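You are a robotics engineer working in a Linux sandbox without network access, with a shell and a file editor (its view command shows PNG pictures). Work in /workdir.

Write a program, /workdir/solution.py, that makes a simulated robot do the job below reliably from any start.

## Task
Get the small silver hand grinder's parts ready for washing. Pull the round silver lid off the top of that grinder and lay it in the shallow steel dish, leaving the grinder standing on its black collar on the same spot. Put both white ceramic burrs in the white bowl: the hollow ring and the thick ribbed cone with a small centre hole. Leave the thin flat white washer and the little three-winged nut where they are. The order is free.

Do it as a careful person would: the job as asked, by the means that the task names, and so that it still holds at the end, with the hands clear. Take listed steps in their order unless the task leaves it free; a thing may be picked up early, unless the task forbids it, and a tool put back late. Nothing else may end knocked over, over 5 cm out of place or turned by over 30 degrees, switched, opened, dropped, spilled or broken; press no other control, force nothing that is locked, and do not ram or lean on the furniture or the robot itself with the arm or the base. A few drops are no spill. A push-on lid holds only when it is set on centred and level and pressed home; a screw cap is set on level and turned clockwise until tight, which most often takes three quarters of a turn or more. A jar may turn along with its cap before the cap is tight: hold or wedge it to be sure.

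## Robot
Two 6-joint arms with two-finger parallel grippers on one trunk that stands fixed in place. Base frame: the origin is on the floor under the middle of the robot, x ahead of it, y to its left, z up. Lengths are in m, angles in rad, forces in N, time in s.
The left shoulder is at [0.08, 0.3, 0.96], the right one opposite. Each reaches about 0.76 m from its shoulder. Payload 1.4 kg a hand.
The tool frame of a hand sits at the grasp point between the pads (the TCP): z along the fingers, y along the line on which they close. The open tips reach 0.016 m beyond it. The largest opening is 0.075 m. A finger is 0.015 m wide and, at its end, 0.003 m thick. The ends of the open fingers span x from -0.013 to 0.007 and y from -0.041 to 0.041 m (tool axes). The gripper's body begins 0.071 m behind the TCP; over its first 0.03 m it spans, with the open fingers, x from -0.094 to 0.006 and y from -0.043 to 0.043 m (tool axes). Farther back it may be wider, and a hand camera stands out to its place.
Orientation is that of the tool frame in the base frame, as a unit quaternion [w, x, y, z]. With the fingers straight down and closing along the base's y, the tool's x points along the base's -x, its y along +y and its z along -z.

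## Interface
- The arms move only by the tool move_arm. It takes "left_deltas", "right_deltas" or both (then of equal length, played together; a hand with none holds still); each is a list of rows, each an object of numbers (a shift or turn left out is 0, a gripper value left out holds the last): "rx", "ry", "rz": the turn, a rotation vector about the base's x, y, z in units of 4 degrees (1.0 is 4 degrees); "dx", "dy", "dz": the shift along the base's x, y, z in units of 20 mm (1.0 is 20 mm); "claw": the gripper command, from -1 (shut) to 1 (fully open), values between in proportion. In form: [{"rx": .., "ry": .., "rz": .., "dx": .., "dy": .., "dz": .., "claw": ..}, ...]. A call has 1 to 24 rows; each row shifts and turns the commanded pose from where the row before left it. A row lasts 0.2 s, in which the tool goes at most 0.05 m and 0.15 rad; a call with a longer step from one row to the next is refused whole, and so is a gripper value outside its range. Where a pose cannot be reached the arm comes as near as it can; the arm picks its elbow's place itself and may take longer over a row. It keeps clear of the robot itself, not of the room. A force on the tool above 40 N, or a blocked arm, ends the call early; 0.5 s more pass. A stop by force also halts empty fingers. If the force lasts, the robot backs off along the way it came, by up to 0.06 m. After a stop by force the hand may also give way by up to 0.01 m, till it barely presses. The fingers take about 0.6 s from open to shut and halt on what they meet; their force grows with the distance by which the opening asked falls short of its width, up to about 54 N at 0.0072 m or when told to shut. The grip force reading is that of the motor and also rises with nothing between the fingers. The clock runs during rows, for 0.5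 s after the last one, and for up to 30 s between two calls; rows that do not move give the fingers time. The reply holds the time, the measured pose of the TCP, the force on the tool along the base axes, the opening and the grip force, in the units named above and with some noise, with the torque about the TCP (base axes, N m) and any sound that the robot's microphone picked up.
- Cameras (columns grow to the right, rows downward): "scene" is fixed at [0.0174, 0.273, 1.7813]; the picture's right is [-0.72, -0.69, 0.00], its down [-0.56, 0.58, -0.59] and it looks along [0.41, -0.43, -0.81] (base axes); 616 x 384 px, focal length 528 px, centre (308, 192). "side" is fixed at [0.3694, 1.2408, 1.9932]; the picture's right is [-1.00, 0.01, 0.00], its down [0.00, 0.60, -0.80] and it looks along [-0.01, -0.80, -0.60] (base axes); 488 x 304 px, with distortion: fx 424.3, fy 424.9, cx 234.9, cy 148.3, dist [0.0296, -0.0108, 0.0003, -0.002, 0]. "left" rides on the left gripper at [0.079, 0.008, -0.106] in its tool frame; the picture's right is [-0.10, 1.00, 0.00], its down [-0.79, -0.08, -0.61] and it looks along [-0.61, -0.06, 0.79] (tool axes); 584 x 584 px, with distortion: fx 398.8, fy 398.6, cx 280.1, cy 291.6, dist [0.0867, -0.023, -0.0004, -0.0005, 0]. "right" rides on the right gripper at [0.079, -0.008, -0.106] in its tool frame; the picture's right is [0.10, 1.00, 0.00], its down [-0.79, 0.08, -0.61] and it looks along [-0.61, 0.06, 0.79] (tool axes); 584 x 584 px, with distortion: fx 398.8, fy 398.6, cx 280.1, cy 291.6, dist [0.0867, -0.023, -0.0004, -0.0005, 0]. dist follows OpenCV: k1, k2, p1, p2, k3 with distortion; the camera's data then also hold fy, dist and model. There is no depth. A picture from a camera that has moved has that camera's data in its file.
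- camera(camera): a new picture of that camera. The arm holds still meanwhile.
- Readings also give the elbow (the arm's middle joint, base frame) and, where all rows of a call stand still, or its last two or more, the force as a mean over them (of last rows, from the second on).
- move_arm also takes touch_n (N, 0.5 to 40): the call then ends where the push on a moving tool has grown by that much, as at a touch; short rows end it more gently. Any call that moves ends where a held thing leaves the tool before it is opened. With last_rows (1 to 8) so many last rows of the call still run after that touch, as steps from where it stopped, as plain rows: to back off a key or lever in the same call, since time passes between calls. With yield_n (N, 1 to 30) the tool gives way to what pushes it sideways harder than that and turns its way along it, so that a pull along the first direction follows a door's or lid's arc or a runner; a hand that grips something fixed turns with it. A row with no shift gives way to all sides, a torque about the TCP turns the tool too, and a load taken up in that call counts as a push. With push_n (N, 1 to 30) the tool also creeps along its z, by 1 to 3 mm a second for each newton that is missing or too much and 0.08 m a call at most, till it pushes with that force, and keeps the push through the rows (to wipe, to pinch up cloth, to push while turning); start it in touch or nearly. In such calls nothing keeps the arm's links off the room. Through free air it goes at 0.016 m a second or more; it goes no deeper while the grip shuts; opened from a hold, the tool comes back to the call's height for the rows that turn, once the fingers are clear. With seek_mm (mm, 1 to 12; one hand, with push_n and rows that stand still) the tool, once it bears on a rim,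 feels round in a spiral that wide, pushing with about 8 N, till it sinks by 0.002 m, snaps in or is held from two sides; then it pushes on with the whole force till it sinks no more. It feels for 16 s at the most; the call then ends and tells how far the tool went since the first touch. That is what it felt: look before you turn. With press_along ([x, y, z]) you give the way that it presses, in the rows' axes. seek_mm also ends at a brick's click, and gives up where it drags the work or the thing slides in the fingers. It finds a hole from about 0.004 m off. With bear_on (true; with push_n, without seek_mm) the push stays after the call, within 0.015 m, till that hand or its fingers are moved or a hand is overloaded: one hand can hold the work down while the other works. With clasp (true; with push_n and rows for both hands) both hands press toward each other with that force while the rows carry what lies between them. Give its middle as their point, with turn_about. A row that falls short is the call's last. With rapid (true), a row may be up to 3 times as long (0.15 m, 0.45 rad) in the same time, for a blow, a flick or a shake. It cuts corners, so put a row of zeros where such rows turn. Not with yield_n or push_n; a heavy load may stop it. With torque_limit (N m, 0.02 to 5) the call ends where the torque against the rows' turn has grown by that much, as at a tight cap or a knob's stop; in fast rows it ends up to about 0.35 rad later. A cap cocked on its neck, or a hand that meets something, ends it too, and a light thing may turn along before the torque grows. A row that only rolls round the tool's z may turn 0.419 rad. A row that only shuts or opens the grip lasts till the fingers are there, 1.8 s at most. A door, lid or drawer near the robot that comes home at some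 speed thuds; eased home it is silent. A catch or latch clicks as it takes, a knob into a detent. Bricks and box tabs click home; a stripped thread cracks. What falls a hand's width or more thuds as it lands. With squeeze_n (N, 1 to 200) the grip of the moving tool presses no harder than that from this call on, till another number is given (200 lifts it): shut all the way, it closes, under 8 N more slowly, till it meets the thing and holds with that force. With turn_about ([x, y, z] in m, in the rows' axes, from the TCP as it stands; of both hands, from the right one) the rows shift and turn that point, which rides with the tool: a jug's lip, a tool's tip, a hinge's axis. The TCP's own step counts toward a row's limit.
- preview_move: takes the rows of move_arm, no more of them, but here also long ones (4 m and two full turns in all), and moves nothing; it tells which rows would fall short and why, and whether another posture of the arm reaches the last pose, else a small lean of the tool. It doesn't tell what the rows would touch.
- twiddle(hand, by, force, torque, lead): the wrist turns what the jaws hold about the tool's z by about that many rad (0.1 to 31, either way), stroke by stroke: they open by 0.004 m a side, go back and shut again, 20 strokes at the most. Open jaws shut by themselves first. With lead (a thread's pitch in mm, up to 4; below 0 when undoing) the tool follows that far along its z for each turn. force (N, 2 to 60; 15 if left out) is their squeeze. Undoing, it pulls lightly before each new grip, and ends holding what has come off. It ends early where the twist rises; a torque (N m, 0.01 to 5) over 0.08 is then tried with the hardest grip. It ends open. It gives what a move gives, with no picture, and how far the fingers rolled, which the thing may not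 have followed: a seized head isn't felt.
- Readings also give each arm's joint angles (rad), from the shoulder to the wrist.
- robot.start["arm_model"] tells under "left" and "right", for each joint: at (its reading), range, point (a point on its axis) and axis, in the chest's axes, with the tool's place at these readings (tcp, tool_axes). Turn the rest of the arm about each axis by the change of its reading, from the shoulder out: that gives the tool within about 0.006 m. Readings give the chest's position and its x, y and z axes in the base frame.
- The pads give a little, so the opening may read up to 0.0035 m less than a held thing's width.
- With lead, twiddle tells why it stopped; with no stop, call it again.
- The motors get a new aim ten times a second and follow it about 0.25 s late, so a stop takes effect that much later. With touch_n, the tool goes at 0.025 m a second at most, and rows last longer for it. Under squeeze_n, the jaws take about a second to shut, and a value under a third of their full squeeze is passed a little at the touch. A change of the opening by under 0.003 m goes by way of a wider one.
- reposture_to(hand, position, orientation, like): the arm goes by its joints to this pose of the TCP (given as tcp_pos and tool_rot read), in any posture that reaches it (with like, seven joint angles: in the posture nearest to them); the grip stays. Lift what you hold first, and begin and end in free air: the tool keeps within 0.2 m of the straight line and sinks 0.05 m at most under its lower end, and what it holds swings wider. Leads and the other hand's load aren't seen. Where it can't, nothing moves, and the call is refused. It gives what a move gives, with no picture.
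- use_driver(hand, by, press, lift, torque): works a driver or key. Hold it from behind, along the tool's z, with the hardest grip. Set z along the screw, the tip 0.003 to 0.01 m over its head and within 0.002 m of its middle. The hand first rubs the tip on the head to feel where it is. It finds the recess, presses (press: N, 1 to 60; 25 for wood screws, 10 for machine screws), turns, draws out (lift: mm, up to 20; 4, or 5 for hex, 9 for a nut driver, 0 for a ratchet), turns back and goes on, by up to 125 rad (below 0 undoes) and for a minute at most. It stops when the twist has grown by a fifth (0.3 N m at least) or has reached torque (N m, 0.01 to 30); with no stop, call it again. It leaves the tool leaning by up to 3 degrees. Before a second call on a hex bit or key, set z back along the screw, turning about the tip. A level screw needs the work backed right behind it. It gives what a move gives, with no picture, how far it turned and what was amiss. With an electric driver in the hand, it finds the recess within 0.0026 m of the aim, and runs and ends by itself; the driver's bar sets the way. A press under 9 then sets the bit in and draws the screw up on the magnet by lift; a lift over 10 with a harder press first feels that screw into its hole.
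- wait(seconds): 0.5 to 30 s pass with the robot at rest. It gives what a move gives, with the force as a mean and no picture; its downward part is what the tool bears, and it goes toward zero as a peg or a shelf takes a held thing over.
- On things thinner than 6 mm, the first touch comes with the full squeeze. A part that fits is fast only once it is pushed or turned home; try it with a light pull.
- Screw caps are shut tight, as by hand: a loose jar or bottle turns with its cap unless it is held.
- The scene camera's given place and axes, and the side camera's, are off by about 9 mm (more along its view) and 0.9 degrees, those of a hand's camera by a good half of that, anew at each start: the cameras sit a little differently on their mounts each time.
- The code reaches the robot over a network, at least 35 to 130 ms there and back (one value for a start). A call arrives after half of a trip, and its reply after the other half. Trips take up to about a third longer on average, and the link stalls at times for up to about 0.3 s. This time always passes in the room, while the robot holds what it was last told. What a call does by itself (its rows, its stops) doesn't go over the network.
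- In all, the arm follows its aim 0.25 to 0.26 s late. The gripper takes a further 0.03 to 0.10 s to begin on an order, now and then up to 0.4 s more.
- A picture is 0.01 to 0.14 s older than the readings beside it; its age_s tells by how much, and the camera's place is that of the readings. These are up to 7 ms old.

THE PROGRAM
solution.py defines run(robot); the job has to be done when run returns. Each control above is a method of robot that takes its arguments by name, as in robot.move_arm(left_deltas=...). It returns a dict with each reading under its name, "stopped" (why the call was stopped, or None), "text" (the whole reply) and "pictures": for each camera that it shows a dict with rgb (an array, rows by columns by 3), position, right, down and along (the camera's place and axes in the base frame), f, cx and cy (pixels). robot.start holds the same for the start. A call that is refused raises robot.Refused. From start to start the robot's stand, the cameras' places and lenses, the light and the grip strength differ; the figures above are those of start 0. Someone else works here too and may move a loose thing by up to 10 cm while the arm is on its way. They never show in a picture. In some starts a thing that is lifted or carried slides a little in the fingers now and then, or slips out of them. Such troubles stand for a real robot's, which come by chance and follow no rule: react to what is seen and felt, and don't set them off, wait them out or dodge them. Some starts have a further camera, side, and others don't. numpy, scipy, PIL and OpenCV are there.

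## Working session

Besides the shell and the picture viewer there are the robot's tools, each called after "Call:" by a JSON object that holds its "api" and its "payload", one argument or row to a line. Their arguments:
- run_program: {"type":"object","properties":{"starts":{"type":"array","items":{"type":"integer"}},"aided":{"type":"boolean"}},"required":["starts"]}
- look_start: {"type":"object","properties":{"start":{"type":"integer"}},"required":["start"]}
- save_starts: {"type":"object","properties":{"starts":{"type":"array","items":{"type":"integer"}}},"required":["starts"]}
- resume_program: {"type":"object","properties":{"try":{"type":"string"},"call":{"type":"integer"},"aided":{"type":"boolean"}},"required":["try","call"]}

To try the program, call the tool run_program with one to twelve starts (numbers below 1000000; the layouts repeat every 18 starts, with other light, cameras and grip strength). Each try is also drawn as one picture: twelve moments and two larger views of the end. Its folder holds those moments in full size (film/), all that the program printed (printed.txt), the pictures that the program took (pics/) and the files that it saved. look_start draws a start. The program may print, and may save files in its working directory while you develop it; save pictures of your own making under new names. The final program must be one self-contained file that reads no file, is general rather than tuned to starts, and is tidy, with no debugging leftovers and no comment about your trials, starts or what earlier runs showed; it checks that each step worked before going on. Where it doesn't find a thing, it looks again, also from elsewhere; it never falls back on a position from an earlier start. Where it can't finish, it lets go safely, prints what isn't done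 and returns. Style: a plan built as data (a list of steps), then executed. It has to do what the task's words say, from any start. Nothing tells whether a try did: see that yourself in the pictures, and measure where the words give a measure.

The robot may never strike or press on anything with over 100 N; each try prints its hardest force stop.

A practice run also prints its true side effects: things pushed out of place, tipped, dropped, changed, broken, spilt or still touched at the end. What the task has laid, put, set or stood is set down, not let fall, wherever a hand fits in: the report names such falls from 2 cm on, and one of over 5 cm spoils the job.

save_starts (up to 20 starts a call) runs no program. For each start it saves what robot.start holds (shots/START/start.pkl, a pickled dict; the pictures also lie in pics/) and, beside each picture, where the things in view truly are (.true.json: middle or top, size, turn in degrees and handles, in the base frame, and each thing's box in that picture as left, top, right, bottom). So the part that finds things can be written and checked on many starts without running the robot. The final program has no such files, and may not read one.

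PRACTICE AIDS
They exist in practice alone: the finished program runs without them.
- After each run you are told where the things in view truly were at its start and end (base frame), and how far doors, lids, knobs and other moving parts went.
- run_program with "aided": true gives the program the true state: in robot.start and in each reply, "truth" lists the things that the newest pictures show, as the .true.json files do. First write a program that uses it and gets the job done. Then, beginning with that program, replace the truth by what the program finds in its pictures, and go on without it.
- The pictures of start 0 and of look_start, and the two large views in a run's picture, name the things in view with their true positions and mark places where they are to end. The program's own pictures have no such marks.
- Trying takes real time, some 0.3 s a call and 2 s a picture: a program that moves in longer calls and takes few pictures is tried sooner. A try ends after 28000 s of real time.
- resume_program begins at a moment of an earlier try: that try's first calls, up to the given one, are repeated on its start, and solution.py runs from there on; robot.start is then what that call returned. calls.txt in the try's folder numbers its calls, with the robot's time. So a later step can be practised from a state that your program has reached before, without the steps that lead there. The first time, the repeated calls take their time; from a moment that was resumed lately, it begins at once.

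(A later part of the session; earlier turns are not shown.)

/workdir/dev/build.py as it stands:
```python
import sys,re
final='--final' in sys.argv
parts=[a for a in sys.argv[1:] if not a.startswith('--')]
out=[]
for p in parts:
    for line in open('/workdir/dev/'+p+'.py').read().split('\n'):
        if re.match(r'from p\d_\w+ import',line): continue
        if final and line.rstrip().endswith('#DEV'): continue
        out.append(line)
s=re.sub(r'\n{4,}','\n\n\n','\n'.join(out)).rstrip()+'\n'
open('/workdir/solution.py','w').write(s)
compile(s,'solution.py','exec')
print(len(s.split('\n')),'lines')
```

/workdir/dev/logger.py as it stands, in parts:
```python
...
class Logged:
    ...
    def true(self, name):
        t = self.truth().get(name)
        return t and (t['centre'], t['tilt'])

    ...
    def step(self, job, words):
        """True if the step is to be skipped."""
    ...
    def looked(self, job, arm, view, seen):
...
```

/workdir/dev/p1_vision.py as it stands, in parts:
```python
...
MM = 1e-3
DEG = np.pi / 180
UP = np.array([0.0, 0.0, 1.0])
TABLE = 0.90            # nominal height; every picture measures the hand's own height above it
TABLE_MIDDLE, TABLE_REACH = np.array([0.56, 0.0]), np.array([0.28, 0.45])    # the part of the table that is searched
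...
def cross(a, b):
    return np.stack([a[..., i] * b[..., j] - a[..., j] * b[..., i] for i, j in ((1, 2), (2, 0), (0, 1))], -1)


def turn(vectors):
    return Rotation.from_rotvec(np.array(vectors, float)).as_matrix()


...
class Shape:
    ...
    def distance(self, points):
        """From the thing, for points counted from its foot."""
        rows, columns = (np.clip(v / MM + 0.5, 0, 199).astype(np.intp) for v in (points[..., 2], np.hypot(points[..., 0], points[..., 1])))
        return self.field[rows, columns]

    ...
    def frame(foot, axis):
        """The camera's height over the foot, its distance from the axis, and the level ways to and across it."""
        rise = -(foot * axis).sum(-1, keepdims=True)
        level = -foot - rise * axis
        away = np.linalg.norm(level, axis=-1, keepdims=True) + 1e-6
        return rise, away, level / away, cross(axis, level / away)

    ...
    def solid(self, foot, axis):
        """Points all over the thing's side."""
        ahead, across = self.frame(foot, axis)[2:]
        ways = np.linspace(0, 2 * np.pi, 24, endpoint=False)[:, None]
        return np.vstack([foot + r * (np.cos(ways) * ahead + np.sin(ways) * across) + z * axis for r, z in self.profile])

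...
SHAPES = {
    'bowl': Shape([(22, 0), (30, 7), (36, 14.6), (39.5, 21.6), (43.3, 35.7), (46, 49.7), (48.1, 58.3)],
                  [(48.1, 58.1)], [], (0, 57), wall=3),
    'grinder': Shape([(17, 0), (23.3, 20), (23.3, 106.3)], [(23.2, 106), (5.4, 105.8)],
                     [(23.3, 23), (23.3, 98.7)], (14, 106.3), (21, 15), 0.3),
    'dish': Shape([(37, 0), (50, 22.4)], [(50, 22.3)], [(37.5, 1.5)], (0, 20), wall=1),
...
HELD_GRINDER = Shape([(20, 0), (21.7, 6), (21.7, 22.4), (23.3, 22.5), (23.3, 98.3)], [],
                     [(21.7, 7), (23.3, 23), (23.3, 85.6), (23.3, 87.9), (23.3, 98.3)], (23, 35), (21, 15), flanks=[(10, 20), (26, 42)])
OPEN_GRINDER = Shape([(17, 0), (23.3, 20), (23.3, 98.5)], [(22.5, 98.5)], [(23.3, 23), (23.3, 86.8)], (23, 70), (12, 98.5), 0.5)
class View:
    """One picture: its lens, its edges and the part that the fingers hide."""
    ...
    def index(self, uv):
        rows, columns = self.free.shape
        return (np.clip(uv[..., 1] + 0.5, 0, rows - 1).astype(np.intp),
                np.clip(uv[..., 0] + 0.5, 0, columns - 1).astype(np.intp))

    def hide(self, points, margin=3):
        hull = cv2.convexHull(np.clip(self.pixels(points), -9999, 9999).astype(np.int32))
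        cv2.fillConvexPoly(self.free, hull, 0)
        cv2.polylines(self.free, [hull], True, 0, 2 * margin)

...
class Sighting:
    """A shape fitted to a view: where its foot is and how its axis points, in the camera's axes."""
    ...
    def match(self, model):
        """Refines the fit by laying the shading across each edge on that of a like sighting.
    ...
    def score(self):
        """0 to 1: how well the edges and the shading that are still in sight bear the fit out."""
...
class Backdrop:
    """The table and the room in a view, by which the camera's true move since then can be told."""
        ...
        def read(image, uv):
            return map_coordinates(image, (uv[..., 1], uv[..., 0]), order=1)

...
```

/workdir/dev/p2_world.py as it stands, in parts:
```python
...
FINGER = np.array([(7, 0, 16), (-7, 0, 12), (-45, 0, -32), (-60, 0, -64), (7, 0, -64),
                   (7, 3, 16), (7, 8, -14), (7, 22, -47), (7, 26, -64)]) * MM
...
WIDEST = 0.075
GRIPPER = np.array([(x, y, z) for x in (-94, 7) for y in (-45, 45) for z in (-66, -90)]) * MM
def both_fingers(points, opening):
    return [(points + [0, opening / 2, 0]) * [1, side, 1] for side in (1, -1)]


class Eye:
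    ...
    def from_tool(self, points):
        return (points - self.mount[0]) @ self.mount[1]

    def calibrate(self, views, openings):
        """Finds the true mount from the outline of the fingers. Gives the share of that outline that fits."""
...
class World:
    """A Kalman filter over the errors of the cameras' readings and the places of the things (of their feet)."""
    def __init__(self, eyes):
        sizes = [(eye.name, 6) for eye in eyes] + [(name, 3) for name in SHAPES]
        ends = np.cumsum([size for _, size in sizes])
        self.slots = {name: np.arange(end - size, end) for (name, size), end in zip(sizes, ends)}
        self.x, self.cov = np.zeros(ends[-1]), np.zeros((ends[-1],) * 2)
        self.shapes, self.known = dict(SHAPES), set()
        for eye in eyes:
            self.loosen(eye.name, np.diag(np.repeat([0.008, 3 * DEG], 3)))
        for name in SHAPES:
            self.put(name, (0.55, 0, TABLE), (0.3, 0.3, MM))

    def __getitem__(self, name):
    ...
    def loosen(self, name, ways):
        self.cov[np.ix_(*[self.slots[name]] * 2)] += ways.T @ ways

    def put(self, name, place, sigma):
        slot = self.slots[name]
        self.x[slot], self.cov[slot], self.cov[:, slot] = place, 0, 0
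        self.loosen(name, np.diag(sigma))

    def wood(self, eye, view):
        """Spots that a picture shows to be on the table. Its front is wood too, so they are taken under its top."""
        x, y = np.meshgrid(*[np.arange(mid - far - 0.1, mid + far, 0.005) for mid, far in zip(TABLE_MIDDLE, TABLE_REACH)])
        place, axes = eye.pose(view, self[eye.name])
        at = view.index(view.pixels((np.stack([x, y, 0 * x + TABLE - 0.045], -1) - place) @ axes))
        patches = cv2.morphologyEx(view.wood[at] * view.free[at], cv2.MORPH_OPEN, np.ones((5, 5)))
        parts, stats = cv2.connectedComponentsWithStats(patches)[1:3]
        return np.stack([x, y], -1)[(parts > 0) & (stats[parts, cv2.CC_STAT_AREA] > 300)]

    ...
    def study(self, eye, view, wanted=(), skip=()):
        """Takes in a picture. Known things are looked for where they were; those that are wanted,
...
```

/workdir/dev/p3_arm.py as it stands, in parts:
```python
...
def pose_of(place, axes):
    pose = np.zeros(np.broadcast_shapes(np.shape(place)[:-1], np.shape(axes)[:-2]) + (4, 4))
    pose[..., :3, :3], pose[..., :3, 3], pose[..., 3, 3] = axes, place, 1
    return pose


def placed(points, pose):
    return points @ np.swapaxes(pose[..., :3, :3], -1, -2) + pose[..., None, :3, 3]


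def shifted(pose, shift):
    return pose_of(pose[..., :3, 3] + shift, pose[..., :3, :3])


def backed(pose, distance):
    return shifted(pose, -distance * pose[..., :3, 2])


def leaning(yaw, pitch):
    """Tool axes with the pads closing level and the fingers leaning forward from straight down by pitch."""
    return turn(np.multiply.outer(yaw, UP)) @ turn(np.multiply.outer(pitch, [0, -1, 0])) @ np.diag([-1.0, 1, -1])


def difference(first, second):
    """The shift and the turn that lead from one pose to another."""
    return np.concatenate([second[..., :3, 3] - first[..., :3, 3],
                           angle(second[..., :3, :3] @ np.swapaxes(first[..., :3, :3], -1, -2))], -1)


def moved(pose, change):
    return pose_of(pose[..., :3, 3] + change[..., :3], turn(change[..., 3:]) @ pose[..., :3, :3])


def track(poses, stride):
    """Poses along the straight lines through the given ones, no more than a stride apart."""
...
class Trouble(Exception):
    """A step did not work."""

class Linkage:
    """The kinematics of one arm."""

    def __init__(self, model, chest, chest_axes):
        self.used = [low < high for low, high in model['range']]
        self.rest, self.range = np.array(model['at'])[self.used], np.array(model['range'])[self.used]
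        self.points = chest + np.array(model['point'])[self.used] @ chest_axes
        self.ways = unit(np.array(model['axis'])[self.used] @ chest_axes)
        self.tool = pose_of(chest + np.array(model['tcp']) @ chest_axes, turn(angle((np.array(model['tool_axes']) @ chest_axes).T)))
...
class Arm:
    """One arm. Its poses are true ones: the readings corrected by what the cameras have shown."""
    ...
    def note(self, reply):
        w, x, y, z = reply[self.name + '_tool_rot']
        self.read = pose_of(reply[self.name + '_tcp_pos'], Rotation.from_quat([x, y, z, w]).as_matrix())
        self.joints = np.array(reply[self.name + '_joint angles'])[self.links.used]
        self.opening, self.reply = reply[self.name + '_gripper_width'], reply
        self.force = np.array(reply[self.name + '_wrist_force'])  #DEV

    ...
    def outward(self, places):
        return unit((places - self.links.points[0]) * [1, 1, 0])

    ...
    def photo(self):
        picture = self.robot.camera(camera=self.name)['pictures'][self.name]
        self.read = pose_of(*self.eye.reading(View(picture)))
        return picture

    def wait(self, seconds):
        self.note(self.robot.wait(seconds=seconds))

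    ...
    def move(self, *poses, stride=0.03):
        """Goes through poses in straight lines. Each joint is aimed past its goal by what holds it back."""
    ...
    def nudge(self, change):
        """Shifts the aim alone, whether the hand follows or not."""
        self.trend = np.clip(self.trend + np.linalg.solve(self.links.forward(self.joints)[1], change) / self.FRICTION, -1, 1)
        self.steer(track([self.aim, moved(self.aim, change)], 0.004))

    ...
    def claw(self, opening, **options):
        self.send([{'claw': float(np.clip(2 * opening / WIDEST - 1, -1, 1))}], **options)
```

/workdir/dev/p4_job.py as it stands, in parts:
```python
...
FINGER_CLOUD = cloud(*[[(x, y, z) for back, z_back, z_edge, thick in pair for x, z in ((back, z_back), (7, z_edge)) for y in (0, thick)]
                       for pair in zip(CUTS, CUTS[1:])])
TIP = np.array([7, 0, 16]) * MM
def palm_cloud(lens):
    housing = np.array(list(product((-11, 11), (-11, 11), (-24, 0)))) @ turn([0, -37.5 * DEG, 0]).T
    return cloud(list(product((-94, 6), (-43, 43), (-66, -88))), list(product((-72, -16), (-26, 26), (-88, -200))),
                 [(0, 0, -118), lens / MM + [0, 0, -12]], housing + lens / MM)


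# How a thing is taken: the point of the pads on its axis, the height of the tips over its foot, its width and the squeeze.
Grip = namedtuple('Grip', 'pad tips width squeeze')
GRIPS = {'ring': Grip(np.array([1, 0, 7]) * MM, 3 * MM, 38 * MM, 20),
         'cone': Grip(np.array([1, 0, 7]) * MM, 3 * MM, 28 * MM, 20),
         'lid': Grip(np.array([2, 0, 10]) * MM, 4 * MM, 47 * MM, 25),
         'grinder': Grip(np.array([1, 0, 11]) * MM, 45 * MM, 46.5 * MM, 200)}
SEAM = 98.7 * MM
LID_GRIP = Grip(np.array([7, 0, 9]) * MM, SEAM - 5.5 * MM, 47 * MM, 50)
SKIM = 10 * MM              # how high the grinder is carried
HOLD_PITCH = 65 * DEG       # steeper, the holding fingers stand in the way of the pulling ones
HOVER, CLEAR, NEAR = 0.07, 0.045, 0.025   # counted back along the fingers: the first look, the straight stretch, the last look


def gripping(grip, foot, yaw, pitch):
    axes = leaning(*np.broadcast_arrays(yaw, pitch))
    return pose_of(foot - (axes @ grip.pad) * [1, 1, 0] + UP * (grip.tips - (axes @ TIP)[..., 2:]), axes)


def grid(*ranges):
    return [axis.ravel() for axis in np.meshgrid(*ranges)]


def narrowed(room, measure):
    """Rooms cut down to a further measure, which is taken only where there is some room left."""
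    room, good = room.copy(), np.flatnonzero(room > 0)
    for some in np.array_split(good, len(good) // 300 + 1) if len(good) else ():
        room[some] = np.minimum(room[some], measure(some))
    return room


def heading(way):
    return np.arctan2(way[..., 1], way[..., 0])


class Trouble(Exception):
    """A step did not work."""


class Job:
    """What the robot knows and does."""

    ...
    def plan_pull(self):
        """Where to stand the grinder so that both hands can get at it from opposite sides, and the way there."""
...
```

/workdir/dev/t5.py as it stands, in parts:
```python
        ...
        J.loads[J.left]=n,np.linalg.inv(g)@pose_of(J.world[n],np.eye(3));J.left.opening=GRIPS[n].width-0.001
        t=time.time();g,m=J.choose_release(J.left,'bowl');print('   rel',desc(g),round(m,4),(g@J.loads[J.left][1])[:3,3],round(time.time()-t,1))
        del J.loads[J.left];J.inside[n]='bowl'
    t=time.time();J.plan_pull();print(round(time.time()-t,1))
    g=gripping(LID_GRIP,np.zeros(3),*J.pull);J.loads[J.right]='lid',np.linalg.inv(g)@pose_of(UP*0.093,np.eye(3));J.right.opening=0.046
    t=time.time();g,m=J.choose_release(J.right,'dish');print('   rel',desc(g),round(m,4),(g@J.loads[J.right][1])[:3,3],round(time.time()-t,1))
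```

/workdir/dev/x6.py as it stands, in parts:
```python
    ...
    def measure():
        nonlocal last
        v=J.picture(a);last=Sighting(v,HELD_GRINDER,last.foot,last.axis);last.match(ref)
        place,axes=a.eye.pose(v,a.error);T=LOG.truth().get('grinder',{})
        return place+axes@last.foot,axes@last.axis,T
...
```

```bash
cd /workdir/dev; python3 - <<'EOF'
s=open('old3_p4.py').read()
head=s[:s.index("# How a thing is taken")]
body='''# How a thing is taken: the point of the pads on its axis, the height of the tips over its foot, its width and the squeeze.
Grip = namedtuple('Grip', 'pad tips width squeeze')
GRIPS = {'ring': Grip(np.array([1, 0, 7]) * MM, 3 * MM, 38 * MM, 20),
         'cone': Grip(np.array([1, 0, 7]) * MM, 3 * MM, 28 * MM, 20),
         'lid': Grip(np.array([1, 0, 7]) * MM, 3 * MM, 47 * MM, 25),
         'grinder': Grip(np.array([1, 0, 11]) * MM, 45 * MM, 46.5 * MM, 200)}
LID_FOOT = 93 * MM          # on the grinder
PULL_GRIP = Grip(np.array([7, 0, 9]) * MM, LID_FOOT, 47 * MM, 25)
HOLD_PITCH = 65 * DEG       # steeper, the holding fingers stand in the way of the pulling ones
SKIM = 10 * MM              # how high the grinder is carried
HOVER, CLEAR, NEAR = 0.07, 0.045, 0.025   # counted back along the fingers: the first look, the straight stretch, the last look


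def gripping(grip, foot, yaw, pitch):
    axes = leaning(*np.broadcast_arrays(yaw, pitch))
    return pose_of(foot - (axes @ grip.pad) * [1, 1, 0] + UP * (grip.tips - (axes @ TIP)[..., 2:]), axes)


def grid(*ranges):
    return [axis.ravel() for axis in np.meshgrid(*ranges)]


def heading(way):
    return np.arctan2(way[..., 1], way[..., 0])


def narrowed(room, measure):
    """Rooms cut down to a further measure, which is taken only where there is some room left."""
    room, good = room.copy(), np.flatnonzero(room > 0)
    for some in np.array_split(good, len(good) // 300 + 1) if len(good) else ():
        room[some] = np.minimum(room[some], measure(some))
    return room


def cheapest(poses, costs, judge, enough):
    """The pose with the most room less cost, and that merit. judge() gives the room at some poses."""
    best, merit = None, -np.inf
    for some in np.array_split(np.argsort(costs), len(costs) // 120 + 1):
        if enough - costs[some[0]] <= merit:
            break
        room = np.minimum(judge(poses[some]), enough)
        merits = np.where(room > 2 * MM, room - costs[some], -np.inf)
        if merits.max() > merit:
            best, merit = poses[some[merits.argmax()]], merits.max()
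    return best, merit


def toll(room):
    return np.where(room > 3 * MM, (0.015 / np.clip(room, 3 * MM, 0.03)) ** 2, np.inf)


class Job:
    """What the robot knows and does. The left hand holds the grinder, the right one pulls its lid."""

    def __init__(self, robot):
        self.left, self.right = self.arms = [Arm(robot, name) for name in ('left', 'right')]
        self.world = World([arm.eye for arm in self.arms])
        self.palms = {arm: palm_cloud(arm.eye.told[0]) for arm in self.arms}
        self.looked = {arm: arm.read for arm in self.arms}
        self.wood = []          # spots seen to be on the table
        self.loads = {}         # for a hand, the name of what it holds and the pose of that in the tool frame
        self.inside = {}        # for a thing, the vessel that it lies in
        self.lid_on = True
        self.home = None        # the grinder's pose before it was touched

    # Seeing

    def masked(self, arm, picture):
        view = View(picture)
        for part in both_fingers(FINGER, arm.opening) + [GRIPPER] + ([self.load_cloud(arm)] if arm in self.loads else []):
            view.hide(arm.eye.from_tool(part))
        return view

    def look(self, arm, *wanted):
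        self.picture, world = arm.photo(), self.world
        way, swing = np.linalg.norm(difference(self.looked[arm], arm.read).reshape(2, 3), axis=1)
        self.looked[arm], across = arm.read, arm.read[:3, 1]
        world.loosen(arm.name, np.diag(np.repeat([MM + 0.02 * way + 0.005 * swing, 0.3 * DEG + 0.04 * way + 0.035 * swing], 3)))
        world.loosen(arm.name, np.r_[cross(across, arm.read[:3, :3] @ [0.044, 0, 0.24]), across][None] * 0.7 * DEG)
        away = [name for name, _ in self.loads.values() if name not in wanted] + list(self.inside)
        seen = world.study(arm.eye, self.masked(arm, self.picture), wanted, away)
        for each in self.arms:
            each.error = world[each.name]
        LOG.looked(self, arm, None, seen)  #DEV
        return seen

    def seek(self, name, arms):
        """Looks for a thing from one place after another, first where it was and then all over the table."""
        spots = [self.world[name]] * 2 if name in self.world.known else []
        spots += [np.r_[TABLE_MIDDLE + [x, y], TABLE] for x, y in ((0, 0.1), (0, -0.1), (-0.1, 0.25), (-0.1, -0.25))]
        for count, spot in enumerate(spots):
            if count == len(spots) - 4:
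                self.world.forget(name)
            arm = min(arms, key=lambda arm: np.linalg.norm(spot - arm.links.points[0]) * (-1 if count == 1 else 1))
            yaw = heading(arm.outward(spot)) + (-1) ** count * 20 * DEG
            try:
                self.travel(arm, self.within_reach(arm, pose_of(spot + turn(UP * yaw) @ [-0.1, 0, 0.17], leaning(yaw, 12 * DEG))))
            except NoWay:
                continue
            found = name in self.look(arm, name)
            self.travel(arm, self.rest(arm))
            if found:
                return
        raise Trouble(f'the {name} is not to be seen')

    def watch_grinder(self, picture):
        """Measures how the grinder sits in the holding hand."""
        view, pose, mount = View(picture), self.loads[self.left][1], pose_of(*self.left.eye.mount)
        fits = []
        for swing, slide in product((0, -7, 7, -14, 14), (0, -5, 5, -10, 10, -16)):
            guess = np.linalg.inv(mount) @ pose_of(0, turn([0, swing * DEG, 0])) @ pose @ pose_of(UP * slide * MM, np.eye(3))
            fits.append(Sighting(view, HELD_GRINDER, guess[:3, 3], guess[:3, 2]))
            if fits[-1].score() > 0.7:
                break
        fit = max(fits, key=Sighting.score)
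        if fit.score() > 0.45:
            self.loads[self.left] = 'grinder', self.in_hand(fit.match(self.standing), pose)
        now = self.held_pose(self.left)  #DEV
        print('   held %.2f' % fit.score(), len(fits), 'in hand', fmt(difference(self.first_hold, self.loads[self.left][1])), 'foot', np.round((now[:3, 3] - self.home[:3, 3]) * 1e3, 1), 'tilt', np.round(now[:2, 2] / DEG, 2), LOG.true('grinder'))  #DEV
        return fit.score() > 0.45

    def in_hand(self, fit, guess):
        """A pose in the left tool's frame, shifted and tilted onto a sighting."""
        place, axes = self.left.eye.mount
        return pose_of(place + axes @ fit.foot, turn(cross(guess[:3, 2], axes @ fit.axis)) @ guess[:3, :3])

    def gauge_grinder(self):
        """The held grinder's shift and tilt from how it stood, measured against the picture that was taken then."""
        arm, picture, mount = self.left, self.left.photo(), pose_of(*self.left.eye.mount)
        guess = difference(np.eye(4), np.linalg.inv(self.home_camera) @ moved(arm.read, self.home_error) @ mount)
        camera = self.home_camera @ moved(np.eye(4), self.backdrop.locate(View(picture), guess))
        arm.error = difference(arm.read, camera @ np.linalg.inv(mount))
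        print('   backdrop', fmt(arm.error - self.home_error), 'lead', fmt(arm.lead - self.home_lead))  #DEV
        self.watch_grinder(picture)
        return difference(self.home, self.held_pose(arm))

    # Planning

    def held_pose(self, arm):
        return arm.pose @ self.loads[arm][1]

    def holding(self, poses):
        """The left hand's poses that bring the grinder into the given ones."""
        return poses @ np.linalg.inv(self.loads[self.left][1])

    def load_cloud(self, arm):
        name, pose = self.loads[arm]
        return placed(self.world.shapes[name].solid(np.array([MM, 0, 0]), UP) - [MM, 0, 0], pose)

    def hand_cloud(self, arm, opening):
        return np.vstack(both_fingers(FINGER_CLOUD, opening) + [self.palms[arm]])

    def room(self, arm, poses, opening, ignore=()):
        """For each pose, the least distance from the hand and its load to the table, the things and the other hand."""
        world, other = self.world, self.arms[arm is self.left]
        points = self.hand_cloud(arm, opening)
        bonus = np.zeros(len(points))
        if arm in self.loads:
            load = self.load_cloud(arm)
            points, bonus = np.vstack([points, load]), np.r_[bonus, np.full(len(load), 4 * MM)]
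        points = placed(points, poses)
        room = np.inf if 'table' in ignore else 0.7 * (placed(self.palms[arm], poses)[..., 2].min(1) - TABLE)
        held = {name: self.held_pose(each)[:3, 3] for each, (name, _) in self.loads.items()}
        for name in world.known - set(ignore) - set(self.loads.get(arm, ())[:1]):
            foot = held.get(name, world[name])
            if name in self.inside:
                foot = world[self.inside[name]] + UP * world.shapes[self.inside[name]].wall
            room = np.minimum(room, (world.shapes[name].distance(points - foot) + bonus).min(1))
        if other.name not in ignore:
            tree = cKDTree(placed(self.hand_cloud(other, other.opening), other.pose))
            room = np.minimum(room, tree.query(points, distance_upper_bound=0.03)[0].min(1))
        return room

    def way_in(self, arm, poses, opening, ignore=()):
        """The room and the arm's slack on the last stretch to each pose, whichever is less."""
        room = np.full(len(poses), np.inf)
        for back in (0, CLEAR, 0.015, 0.03):
            room = narrowed(room, lambda some: arm.slack(backed(poses[some], back)) + 0.05 * back)
            room = narrowed(room, lambda some: self.room(arm, backed(poses[some], back), opening, ignore) + 0.05 * back)
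        return room

    def choose_grip(self, arm, name):
        grip, foot = GRIPS[name], self.world[name]
        swing, pitch = grid(np.arange(-84, 85, 6) * DEG, np.arange(10, 56, 3) * DEG)
        poses = gripping(grip, foot, heading(arm.outward(foot)) + swing, pitch)
        costs = 0.004 * np.abs(swing) + 0.012 * np.abs(pitch - 22 * DEG)
        return cheapest(poses, costs, lambda poses: self.way_in(arm, poses, grip.width + 0.02, [name]), 0.02)

    def choose_release(self, arm, floor):
        """A pose from which the load is let go, as level and as close over a spot as the hand can bring it."""
        swing, pitch, ahead, rise = grid(np.arange(-45, 46, 15) * DEG, np.arange(10, 61, 4) * DEG,
                                         np.arange(0, 13, 4) * MM, np.arange(2, 33, 3) * MM)
        yaw = heading(arm.outward(floor)) + swing
        axes = leaning(yaw, pitch)
        load = self.load_cloud(arm) @ np.swapaxes(axes, 1, 2)
        place = floor - load.mean(1) * [1, 1, 0] + np.c_[ahead * np.cos(yaw), ahead * np.sin(yaw), rise - load[..., 2].min(1)]
        tilt = np.arccos(np.clip(axes[:, 2] @ self.loads[arm][1][:3, 2], -1, 1))
        costs = 0.002 * np.abs(swing) + 0.006 * tilt + 0.1 * ahead + 0.25 * rise
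        return cheapest(pose_of(place, axes), costs, lambda poses: self.way_in(arm, poses, arm.opening + 0.008), 0.007)

    def inland(self, spots):
        """How far spots lie inside the part of the table that has been seen."""
        edges = ConvexHull(np.vstack(self.wood)).equations
        return -(spots[:, :2] @ edges[:, :2].T + edges[:, 2]).max(1)

    def choose_hold(self):
        """A grip on the grinder, and the way from there to a place where the other hand can come from the opposite side."""
        left, right, grip = self.left, self.right, GRIPS['grinder']
        steps = np.stack(grid(np.arange(-22, 5), np.arange(-12, 13), np.arange(-22, 5)), 1)
        spots, yaws = self.world['grinder'] + steps * [0.01, 0.01, 0], steps[:, 2] * 5 * DEG
        holds, first = gripping(grip, spots, yaws, HOLD_PITCH), np.flatnonzero(~steps[:, :2].any(1))
        inland = np.where(steps[:, :2].any(1), self.inland(spots) - 0.025, np.inf)
        slack = narrowed(np.where(inland > 0, np.inf, 0), lambda some: 0.5 * left.slack(holds[some]))
        self.loads[left] = 'grinder', np.linalg.inv(holds[0]) @ pose_of(spots[0], np.eye(3))
        room = narrowed(np.where(slack > 0, np.inf, 0), lambda some: self.room(left, holds[some], grip.width, ['right', 'table']))
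        del self.loads[left]
        tolls, source = toll(slack) + toll(room) + 0.3 * toll(inland), len(steps)
        a, b = cKDTree(steps).query_pairs(1.8, output_type='ndarray').T
        prices = np.r_[np.linalg.norm(steps[a] - steps[b], axis=1) * np.maximum(tolls[a], tolls[b]),
                       15 * (tolls[first] + toll(self.way_in(left, holds[first], WIDEST, ['grinder', 'right', 'table'])))]
        graph = coo_matrix((prices, (np.r_[a, first], np.r_[b, np.full(len(first), source)])), (source + 1,) * 2)
        costs, before = dijkstra(graph, False, source, True)
        last, apart, pitch = grid(np.flatnonzero(costs[:-1] < np.inf), np.array([180, 175, 170]) * DEG, np.array([45, 55]) * DEG)
        pulls = gripping(PULL_GRIP, spots[last] + UP * SKIM, yaws[last] + apart, pitch)
        reach = np.where(yaws[last] < -60 * DEG, np.inf, 0)
        for tried in (backed(pulls, CLEAR), shifted(pulls, UP * 0.06)):
            reach = narrowed(reach, lambda some: right.slack(tried[some]))
        costs = costs[last] + 10 * tolls[last] + 30 * toll(reach) + 50 * (np.pi - apart) + 10 * pitch
        if not np.isfinite(costs).any():
            return None
        best = costs.argmin()
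        way = [last[best]]
        while before[way[0]] != source:
            way.insert(0, before[way[0]])
        self.way, self.pull = pose_of(spots[way], turn(np.outer(yaws[way], UP))), (yaws[last[best]] + apart[best], pitch[best])
        print('  pull plan', round(costs[best]), np.round(spots[way[-1]], 3), 'yaws', round(yaws[way[0]] / DEG), round(yaws[way[-1]] / DEG), np.array(self.pull) / DEG, 'reach', round(reach[best], 3), 'slack', np.round(2e3 * slack[way][[0, -1]]), round(2e3 * slack[way].min()), 'room', np.round(1e3 * room[way][[0, -1]]), round(1e3 * room[way].min()), 'inland', round(inland[way[-1]] + 0.025, 3), len(way))  #DEV
        return holds[way[0]]

    # Moving

    @staticmethod
    def within_reach(arm, pose):
        poses = shifted(pose, np.outer(np.arange(0, -0.25, -0.005), arm.outward(pose[:3, 3])))
        return poses[np.minimum(arm.slack(poses), 0.008).argmax()]

    def rest(self, arm):
        side = 1 if arm is self.left else -1
        return pose_of([0.36, 0.23 * side, 1.12], leaning(-30 * DEG * side, 28 * DEG))

    def travel(self, arm, goal):
        """Goes to a pose, over the things if they are in the way."""
        start, options = arm.pose, []
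        for rise in np.arange(0, 0.2, 0.02):
            top = min(start[2, 3], goal[2, 3]) + rise
            corners = [self.within_reach(arm, shifted(pose, UP * (top - pose[2, 3]))) for pose in (start, goal) if top > pose[2, 3]]
            way = track([start, *corners, goal], 0.012)
            room, count = self.room(arm, way, arm.opening), np.arange(len(way))
            wanted = np.minimum(np.minimum(room[0] + 0.003 * count, room[-1] + 0.003 * count[::-1]), 0.02)
            lack = np.max(wanted - room) if arm.slack(way[1:]).min() > -3 * MM else np.inf
            options.append((max(lack, 2 * MM), rise, room[2:].min(initial=room[-1]), corners))
            if lack <= 2 * MM:
                break
        lack, rise, least, corners = min(options)
        print('   travel', arm.name, round(lack, 3), rise, round(least, 3))  #DEV
        if lack > 0.012 or least <= 0:
            raise NoWay(f'there is no free way for the {arm.name} arm')
        arm.move(*corners, goal, stride=0.02 if arm in self.loads else 0.03)

    @staticmethod
    def settle(arm, goal, play):
        """Creeps to a goal against the joints' friction. play: what may be missed along the hand, across it and upward."""
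        def off():
            return np.abs(difference(arm.pose, goal)[:3] @ turn(UP * heading(goal[:3, 2])) / play).max()

        for tries in range(10):
            if off() < 1 and min(play) < 2 * MM:
                arm.wait(0.7)
            if off() < 1:
                break
            miss = difference(arm.pose, goal)
            arm.nudge(miss * min(0.8, 0.004 / np.linalg.norm(miss[:3])))
        print('  settle', tries, np.round(difference(arm.pose, goal)[:3] @ turn(UP * heading(goal[:3, 2])) * -1e3, 1))  #DEV
        return off() < 2

    def approach(self, arm, name, choose, opening, play, locate=None):
        """Brings the hand to a pose at a thing, looking on the way and choosing anew where the thing has moved."""
        goal = None
        for _ in range(5):
            goal, spot = choose() if goal is None else goal, self.world[name].copy()
            if goal is None:
                raise NoWay(f'the {arm.name} hand cannot get at the {name}')
            print('  goal', name, np.round(goal[:3, 3], 3), 'yaw', round(heading(goal[:3, 2]) / DEG), 'pitch', round(np.arccos(-goal[2, 2]) / DEG))  #DEV
            self.travel(arm, self.within_reach(arm, backed(goal, HOVER)))
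            if opening and abs(arm.opening - opening) > 3 * MM:
                arm.claw(opening)
            seen = self.look(arm, name)
            if name not in seen:
                self.seek(name, [arm])
                goal = None
                continue
            first, goal, spot = goal, choose(), self.world[name].copy()
            if goal is None or np.linalg.norm(difference(first, goal) * np.repeat([1, 0.1], 3)) > 0.025:
                continue
            for back in (NEAR, 0):
                there = backed(shifted(goal, (locate(seen[name]) if locate and name in seen else self.world[name]) - spot), back)
                arm.move(*([backed(there, CLEAR - NEAR)] if back else []), there, stride=0.008 if back else 0.004)
                if not self.settle(arm, there, np.maximum(play, 0.15 * back)):
                    break
                if not back:
                    return
                seen = self.look(arm, name)
                if np.linalg.norm(self.world[name] - spot) > 0.012 or (opening and name not in seen):
                    break
            self.withdraw(arm, HOVER - back)
            goal = None
        raise Trouble(f'the {arm.name} hand does not come to rest at the {name}')

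    def withdraw(self, arm, distance=HOVER):
        """Backs out along the fingers."""
        straight = backed(arm.pose, distance - HOVER + CLEAR)
        arm.move(straight, self.within_reach(arm, backed(straight, HOVER - CLEAR)), stride=0.01)

    def grasp(self, arm, name, grip, pose):
        """Shuts the fingers on a thing that has the given pose in the tool frame."""
        opening = arm.opening
        arm.claw(0, squeeze_n=grip.squeeze)
        print('  grasp', name, arm.opening)  #DEV
        if not grip.width - 0.005 < arm.opening < grip.width + 0.002:
            arm.claw(opening)
            self.withdraw(arm)
            raise Trouble(f'the {name} is not between the fingers')
        self.loads[arm] = name, shifted(pose, [0, -pose[1, 3], 0])

    def release(self, arm, opening):
        name = self.loads[arm][0]
        self.world.put(name, self.held_pose(arm)[:3, 3], (0.004, 0.004, 0.002))
        del self.loads[arm]
        arm.claw(opening)

    def park(self, arm):
        self.travel(arm, self.rest(arm))
        arm.claw(WIDEST)
        self.look(arm)

    def carry(self, way):
        """Takes the grinder along a way, upright and just clear of the table."""
        arm = self.left
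        for part in [way[:1], *np.array_split(way[1:], len(way) // 5 + 1)]:
            poses = self.holding(shifted(part, UP * SKIM))
            arm.move(*poses, stride=0.008)
            self.settle(arm, poses[-1], np.array([5, 5, 3]) * MM)
            self.look(arm)
            self.watch_grinder(self.picture)

    def pick(self, name):
        arm, grip = max(self.arms, key=lambda arm: self.choose_grip(arm, name)[1]), GRIPS[name]
        self.approach(arm, name, lambda: self.choose_grip(arm, name)[0], grip.width + 0.02, np.array([2, 3, 1.5]) * MM)
        arm.photo()  #DEV
        self.grasp(arm, name, grip, np.linalg.inv(arm.pose) @ pose_of(self.world[name], np.eye(3)))
        arm.move(shifted(arm.pose, UP * 0.012), stride=0.008)
        self.withdraw(arm, HOVER - 0.01)
        return arm

    def lay(self, arm, vessel):
        name, floor = self.loads[arm][0], UP * self.world.shapes[vessel].wall
        self.approach(arm, vessel, lambda: self.choose_release(arm, self.world[vessel] + floor)[0], None, np.full(3, 2.5 * MM))
        arm.photo()  #DEV
        self.release(arm, arm.opening + 0.008)
        self.inside[name] = vessel
        self.withdraw(arm)
        self.look(arm, vessel)

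    # Steps

    def survey(self):
        for arm in self.arms:
            arm.move(pose_of(np.r_[arm.pose[:2, 3], 1.05], leaning(0, 10 * DEG)), self.rest(arm))
            views, openings = [], []
            for opening in (0.038, WIDEST):
                arm.claw(opening)
                views.append(View(arm.photo()))
                openings.append(arm.opening)
            arm.eye.calibrate(views, openings)
            self.look(arm, *set(SHAPES) - {'lid'})
            self.wood.append(self.world.wood(arm.eye, self.masked(arm, self.picture)))
        for name in {'bowl', 'grinder', 'dish', 'ring', 'cone'} - self.world.known:
            self.seek(name, self.arms)

    def put_away(self, name, vessel):
        holders = [arm for arm, load in self.loads.items() if load[0] == name]
        arm = holders[0] if holders else self.pick(name)
        self.lay(arm, vessel)
        if name == 'lid':
            self.park(arm)

    def hold_grinder(self):
        arm, grip = self.left, GRIPS['grinder']
        self.approach(arm, 'grinder', self.choose_hold, WIDEST, np.array([1.5, 1.5, 2.5]) * MM)
        fit = self.look(arm, 'grinder')['grinder']
        self.standing = fit = Sighting(View(self.picture), HELD_GRINDER, fit.foot, fit.axis)
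        view = self.masked(arm, self.picture)
        for part in both_fingers(FINGER, grip.width) + both_fingers(FINGER, 0.06):
            view.hide(arm.eye.from_tool(part))
        view.hide(SHAPES['grinder'].solid(fit.foot, fit.axis), 10)
        self.backdrop = Backdrop(view, fit.foot, fit.axis)
        self.way = shifted(self.way, self.world['grinder'] - self.way[0][:3, 3])
        self.home = self.way[0]
        pose = self.in_hand(fit, np.linalg.inv(arm.pose) @ self.home)
        hand = self.home @ np.linalg.inv(pose)
        self.home_error, self.home_camera = difference(arm.read, hand), hand @ pose_of(*arm.eye.mount)
        self.first_hold = pose  #DEV
        self.grasp(arm, 'grinder', grip, pose)
        self.home_lead = arm.lead
        print('  home error', fmt(self.home_error - arm.error), 'lead', fmt(self.home_lead))  #DEV
        self.carry(self.way)

    def pull_lid(self):
        holder, arm, world = self.left, self.right, self.world
        world.put('grinder', self.held_pose(holder)[:3, 3], (0.005, 0.005, 0.004))

        def locate(fit):
            place, axes = arm.eye.pose(fit.view, arm.error)
            self.lid_spot = place + axes @ (fit.foot + LID_FOOT * fit.axis)
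            return self.lid_spot - LID_FOOT * UP

        def parted():
            holder.note(arm.reply)
            return (np.linalg.inv(self.held_pose(holder)) @ self.held_pose(arm))[2, 3]

        self.approach(arm, 'grinder', lambda: gripping(PULL_GRIP, world['grinder'], *self.pull), PULL_GRIP.width + 0.014,
                      np.array([1.5, 2, 1]) * MM, locate)
        arm.photo()  #DEV
        self.grasp(arm, 'lid', PULL_GRIP, np.linalg.inv(arm.pose) @ pose_of(self.lid_spot, np.eye(3)))
        seated, start = parted(), holder.pose
        for rise in [0.03] + [0.01] * 10:
            arm.nudge(np.r_[UP * rise, 0, 0, 0])
            print('  pull', round((parted() - seated) * 1e3, 1), fmt(difference(start, holder.pose)), arm.force, holder.force, arm.opening, 'pop' in arm.reply['text'])  #DEV
            if parted() - seated > 0.014:
                break
        else:
            raise Trouble('the lid does not come off')
        self.lid_on, world.shapes['grinder'] = False, OPEN_GRINDER
        world.known.add('lid')
        self.withdraw(arm, HOVER - 0.01)

    def return_grinder(self):
        self.carry(self.way[::-1])

    def stand_grinder(self):
        """The grinder balances on the tip of its shaft: it is let go only when it is plumb, the table bears it,
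        and the arm's joints are as relaxed as before they took its weight, so that the hand does not spring away."""
        arm = self.left
        self.gauge_grinder()
        for tries in range(12):
            goal = self.holding(self.home)
            arm.move(goal, stride=0.003)
            for nudges in range(8):
                miss = difference(self.held_pose(arm), self.home)
                if np.linalg.norm(miss[3:5]) < 0.4 * DEG and miss[2] > -1.5 * MM:
                    break
                arm.nudge(0.7 * difference(arm.pose, goal))
            print('  level', nudges, fmt(-miss))  #DEV
            arm.nudge(self.home_lead - arm.lead)
            arm.wait(0.7)
            miss = self.gauge_grinder()
            if np.linalg.norm(miss[3:5]) < (0.6 + 0.08 * tries) * DEG and miss[2] < (0.8 + 0.15 * tries) * MM:
                break
        p0 = arm.pose  #DEV
        self.release(arm, WIDEST)
        arm.wait(1.5)
        print('  RELEASED', tries, fmt(miss), 'jump', fmt(difference(p0, arm.pose)))  #DEV
        self.withdraw(arm)
        self.look(arm, 'grinder')
        self.park(arm)


def fmt(d): return np.round(d * np.repeat([1e3, 1 / DEG], 3), 1)  #DEV


PLAN = [('find the things', Job.survey),
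        ('put the ring burr in the bowl', Job.put_away, 'ring', 'bowl'),
        ('put the cone burr in the bowl', Job.put_away, 'cone', 'bowl'),
        ('hold the grinder', Job.hold_grinder),
        ('pull the lid off', Job.pull_lid),
        ('lay the lid in the dish', Job.put_away, 'lid', 'dish'),
        ('bring the grinder back', Job.return_grinder),
        ('stand the grinder on its spot', Job.stand_grinder)]


def run(robot):
    job = LOG.job()
    for words, step, *names in PLAN:
        if LOG.step(job, words): continue  #DEV
        step(job, *names)
'''
open('p4_job.py','w').write(head+body)
s=open('p3_arm.py').read()
s=s.replace("class Linkage:",'''class NoWay(Trouble):
    """No move was found for it."""


class Linkage:''')
open('p3_arm.py','w').write(s)
s=open('p2_world.py').read()
s=s.replace("            self.put(name, (0.55, 0, TABLE), (0.3, 0.3, MM))\n","            self.forget(name)\n")
s=s.replace("    def wood(self,","""    def forget(self, name):
        self.known.discard(name)
        self.put(name, (*TABLE_MIDDLE, TABLE), (0.3, 0.3, MM))

    def wood(self,""")
open('p2_world.py','w').write(s)
s=open('t5.py').read()
s=s.replace("J.choose_release(J.left,'bowl')","J.choose_release(J.left,J.world['bowl']+UP*.003)").replace("J.plan_pull()","J.choose_hold()").replace("LID_GRIP","PULL_GRIP").replace("J.choose_release(J.right,'dish')","J.choose_release(J.right,J.world['dish']+UP*.001)")
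open('t5.py','w').write(s)
EOF
python3 t5.py; python3 build.py p1_vision p2_world p3_arm p4_job logger
```

```text
0 ring (array([0.597, 0.131, 0.92 ]), -23, 31) 0.0177 None 0.3
   rel (array([0.532, 0.029, 0.939]), -30, 26) 0.0026 [0.533 0.028 0.919] 1.2
0 cone (array([0.638, 0.054, 0.919]), -59, 49) -0.0007 None 0.3
   rel (array([0.528, 0.031, 0.944]), -30, 38) 0.0008 [0.528 0.031 0.925] 2.2
  pull plan 90 [ 0.45 -0.08  0.9 ] yaws -10 -90 [85. 55.] reach 0.027 slack [32. 46.] 32 room [23. 20.] 20 inland 0.038 24
7.6
   rel (array([ 0.557, -0.191,  0.924]), 12, 54) 0.0049 [ 0.56  -0.19   0.909] 0.4
-0.05 ring (array([0.548, 0.131, 0.92 ]), -19, 22) 0.02 None 0.5
   rel (array([0.479, 0.03 , 0.939]), -33, 18) 0.0031 [0.48  0.03  0.918] 1.0
-0.05 cone (array([0.588, 0.054, 0.919]), -67, 43) 0.009 (array([0.587, 0.048, 0.919]), 33, 43) 0.6
   rel (array([0.481, 0.029, 0.941]), -33, 34) 0.0014 [0.482 0.029 0.921] 2.3
  pull plan 74 [ 0.41 -0.09  0.9 ] yaws -10 -85 [85. 55.] reach 0.031 slack [56. 55.] 55 room [23. 22.] 22 inland 0.048 24
10.0
   rel (array([ 0.507, -0.191,  0.924]), 14, 54) 0.0049 [ 0.51  -0.19   0.909] 0.5
-0.1 ring (array([0.498, 0.131, 0.92 ]), -21, 22) 0.02 (array([0.496, 0.129, 0.919]), 20, 43) 0.6
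   rel (array([0.429, 0.03 , 0.939]), -36, 18) 0.0031 [0.43  0.03  0.918] 1.1
-0.1 cone (array([0.538, 0.051, 0.92 ]), -22, 25) 0.0175 (array([0.537, 0.048, 0.92 ]), 36, 37) 0.4
   rel (array([0.428, 0.032, 0.941]), -36, 30) 0.0022 [0.431 0.03  0.921] 1.5
  pull plan 56 [ 0.48 -0.1   0.9 ] yaws -75 -100 [80. 55.] reach 0.028 slack [57. 36.] 36 room [24. 23.] 22 inland 0.168 6
10.6
   rel (array([ 0.457, -0.191,  0.924]), 15, 54) 0.0049 [ 0.46  -0.19   0.909] 0.5
1299 lines
```

Call:
{"api": "run_program", "payload": {
  "starts": [0,2,4],
  "aided": true
}}

```text
start 0: the program ran to its end; ended at 259 s after 156 calls; force stops 0; side effects: cupping bowl was pushed out of place; picture: runs/017_start0/film.png
truly, at the start (base frame, m): small coffee grinder middle [0.53, -0.07, 0.961], turned 90.0 degrees; small grinder cone burr middle [0.54, 0.05, 0.908], turned 90.0 degrees; white cupping bowl middle [0.43, 0.03, 0.929], turned 90.0 degrees; small grinder ring burr middle [0.5, 0.13, 0.907], turned 90.0 degrees; dark roast jar lid middle [0.4, -0.64, 0.996], turned 90.0 degrees; dark roast jar middle [0.4, -0.64, 0.947], turned 90.0 degrees; small grinder catch cup middle [0.415, -0.296, 0.926], turned 90.0 degrees; plunger middle [0.449, 0.605, 1.023], turned 110.0 degrees; coffee press middle [0.44, 0.63, 0.986], turned 110.0 degrees; light roast jar lid middle [0.44, -0.75, 0.996], turned 90.0 degrees; steel parts dish middle [0.46, -0.19, 0.912], turned 90.0 degrees; light roast jar middle [0.44, -0.75, 0.947], turned 90.0 degrees; small grinder lid middle [0.53, -0.07, 1.0], turned 90.0 degrees
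truly, at the end (base frame, m): small coffee grinder middle [0.531, -0.069, 0.961], turned 90.0 degrees; small grinder cone burr middle [0.404, 0.005, 0.915], turned 132.0 degrees; white cupping bowl middle [0.407, 0.003, 0.929], turned 125.0 degrees; small grinder ring burr middle [0.403, 0.004, 0.914], turned 107.0 degrees; small grinder catch cup middle [0.415, -0.296, 0.926], turned 90.0 degrees; small grinder lid middle [0.458, -0.19, 0.913], turned -4.0 degrees; steel parts dish middle [0.46, -0.19, 0.912], turned 90.0 degrees; plunger middle [0.449, 0.605, 1.023], turned 110.0 degrees; coffee press middle [0.44, 0.63, 0.986], turned 110.0 degrees; dark roast jar lid middle [0.4, -0.64, 0.996], turned 90.0 degrees; small grinder click washer middle [0.675, 0.008, 0.902], turned 105.0 degrees; small grinder crank knob middle [0.748, -0.169, 0.923], turned to -0.0 degrees (shut 0.0, open 360.0)
truly, parts that move: small grinder crank knob turns from 0 (shut) to 360 (open) degrees: -0 at the start, -0 to -0 on the way, -0 at the end; small grinder shaft turns from 0 (shut) to 360 (open) degrees: -0 at the start, -0 to -0 on the way, 0 at the end

start 2: the program ran to its end; ended at 276 s after 157 calls; force stops 0; side effects: none; picture: runs/017_start2/film.png
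truly, at the start (base frame, m): small coffee grinder middle [0.58, -0.07, 0.961], turned 90.0 degrees; small grinder cone burr middle [0.59, 0.05, 0.908], turned 90.0 degrees; white cupping bowl middle [0.48, 0.03, 0.929], turned 90.0 degrees; small grinder ring burr middle [0.55, 0.13, 0.907], turned 90.0 degrees; small grinder catch cup middle [0.465, -0.296, 0.926], turned 90.0 degrees; steel parts dish middle [0.51, -0.19, 0.912], turned 90.0 degrees; small grinder lid middle [0.58, -0.07, 1.0], turned 90.0 degrees; coffee press middle [0.49, 0.63, 0.986], turned 110.0 degrees; dark roast jar lid middle [0.45, -0.64, 0.996], turned 90.0 degrees; plunger middle [0.499, 0.605, 1.023], turned 110.0 degrees
truly, at the end (base frame, m): small coffee grinder middle [0.581, -0.067, 0.961], turned 91.0 degrees; small grinder cone burr middle [0.481, 0.029, 0.918], turned 119.0 degrees; white cupping bowl middle [0.48, 0.03, 0.929], turned 90.0 degrees; small grinder ring burr middle [0.479, 0.031, 0.914], turned 77.0 degrees; small grinder catch cup middle [0.465, -0.296, 0.926], turned 90.0 degrees; small grinder lid middle [0.51, -0.189, 0.913], turned -52.0 degrees; steel parts dish middle [0.51, -0.19, 0.912], turned 90.0 degrees; plunger middle [0.499, 0.605, 1.023], turned 110.0 degrees; dark roast jar lid middle [0.45, -0.64, 0.996], turned 90.0 degrees; coffee press middle [0.49, 0.63, 0.986], turned 110.0 degrees
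truly, parts that move: small grinder crank knob turns from 0 (shut) to 360 (open) degrees: -0 at the start, -0 to -0 on the way, -0 at the end; small grinder shaft turns from 0 (shut) to 360 (open) degrees: -0 at the start, -0 to 0.2 on the way, 0.2 at the end

start 4: the program ran to its end; ended at 283 s after 164 calls; force stops 0; side effects: none; picture: runs/017_start4/film.png
truly, at the start (base frame, m): small coffee grinder middle [0.63, -0.07, 0.961], turned 90.0 degrees; small grinder cone burr middle [0.64, 0.05, 0.908], turned 90.0 degrees; white cupping bowl middle [0.53, 0.03, 0.929], turned 90.0 degrees; small grinder ring burr middle [0.6, 0.13, 0.907], turned 90.0 degrees; small grinder catch cup middle [0.515, -0.296, 0.926], turned 90.0 degrees; steel parts dish middle [0.56, -0.19, 0.912], turned 90.0 degrees; dark roast jar middle [0.5, -0.64, 0.947], turned 90.0 degrees; coffee press middle [0.54, 0.63, 0.986], turned 110.0 degrees; dark roast jar lid middle [0.5, -0.64, 0.996], turned 90.0 degrees; small grinder lid middle [0.63, -0.07, 1.0], turned 90.0 degrees; plunger middle [0.549, 0.605, 1.023], turned 110.0 degrees
truly, at the end (base frame, m): small coffee grinder middle [0.633, -0.068, 0.961], turned 90.0 degrees; small grinder cone burr middle [0.532, 0.032, 0.915], turned 116.0 degrees; white cupping bowl middle [0.53, 0.03, 0.929], turned 90.0 degrees; small grinder ring burr middle [0.532, 0.032, 0.914], turned 85.0 degrees; small grinder catch cup middle [0.515, -0.296, 0.926], turned 90.0 degrees; small grinder lid middle [0.56, -0.189, 0.913], turned -57.0 degrees; steel parts dish middle [0.56, -0.19, 0.912], turned 90.0 degrees; plunger middle [0.549, 0.605, 1.023], turned 110.0 degrees; dark roast jar lid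 middle [0.5, -0.64, 0.996], turned 90.0 degrees
truly, parts that move: small grinder crank knob turns from 0 (shut) to 360 (open) degrees: -0 at the start, -0 to -0 on the way, -0 at the end; small grinder shaft turns from 0 (shut) to 360 (open) degrees: -0 at the start, -0.1 to 0.2 on the way, 0.2 at the end
```

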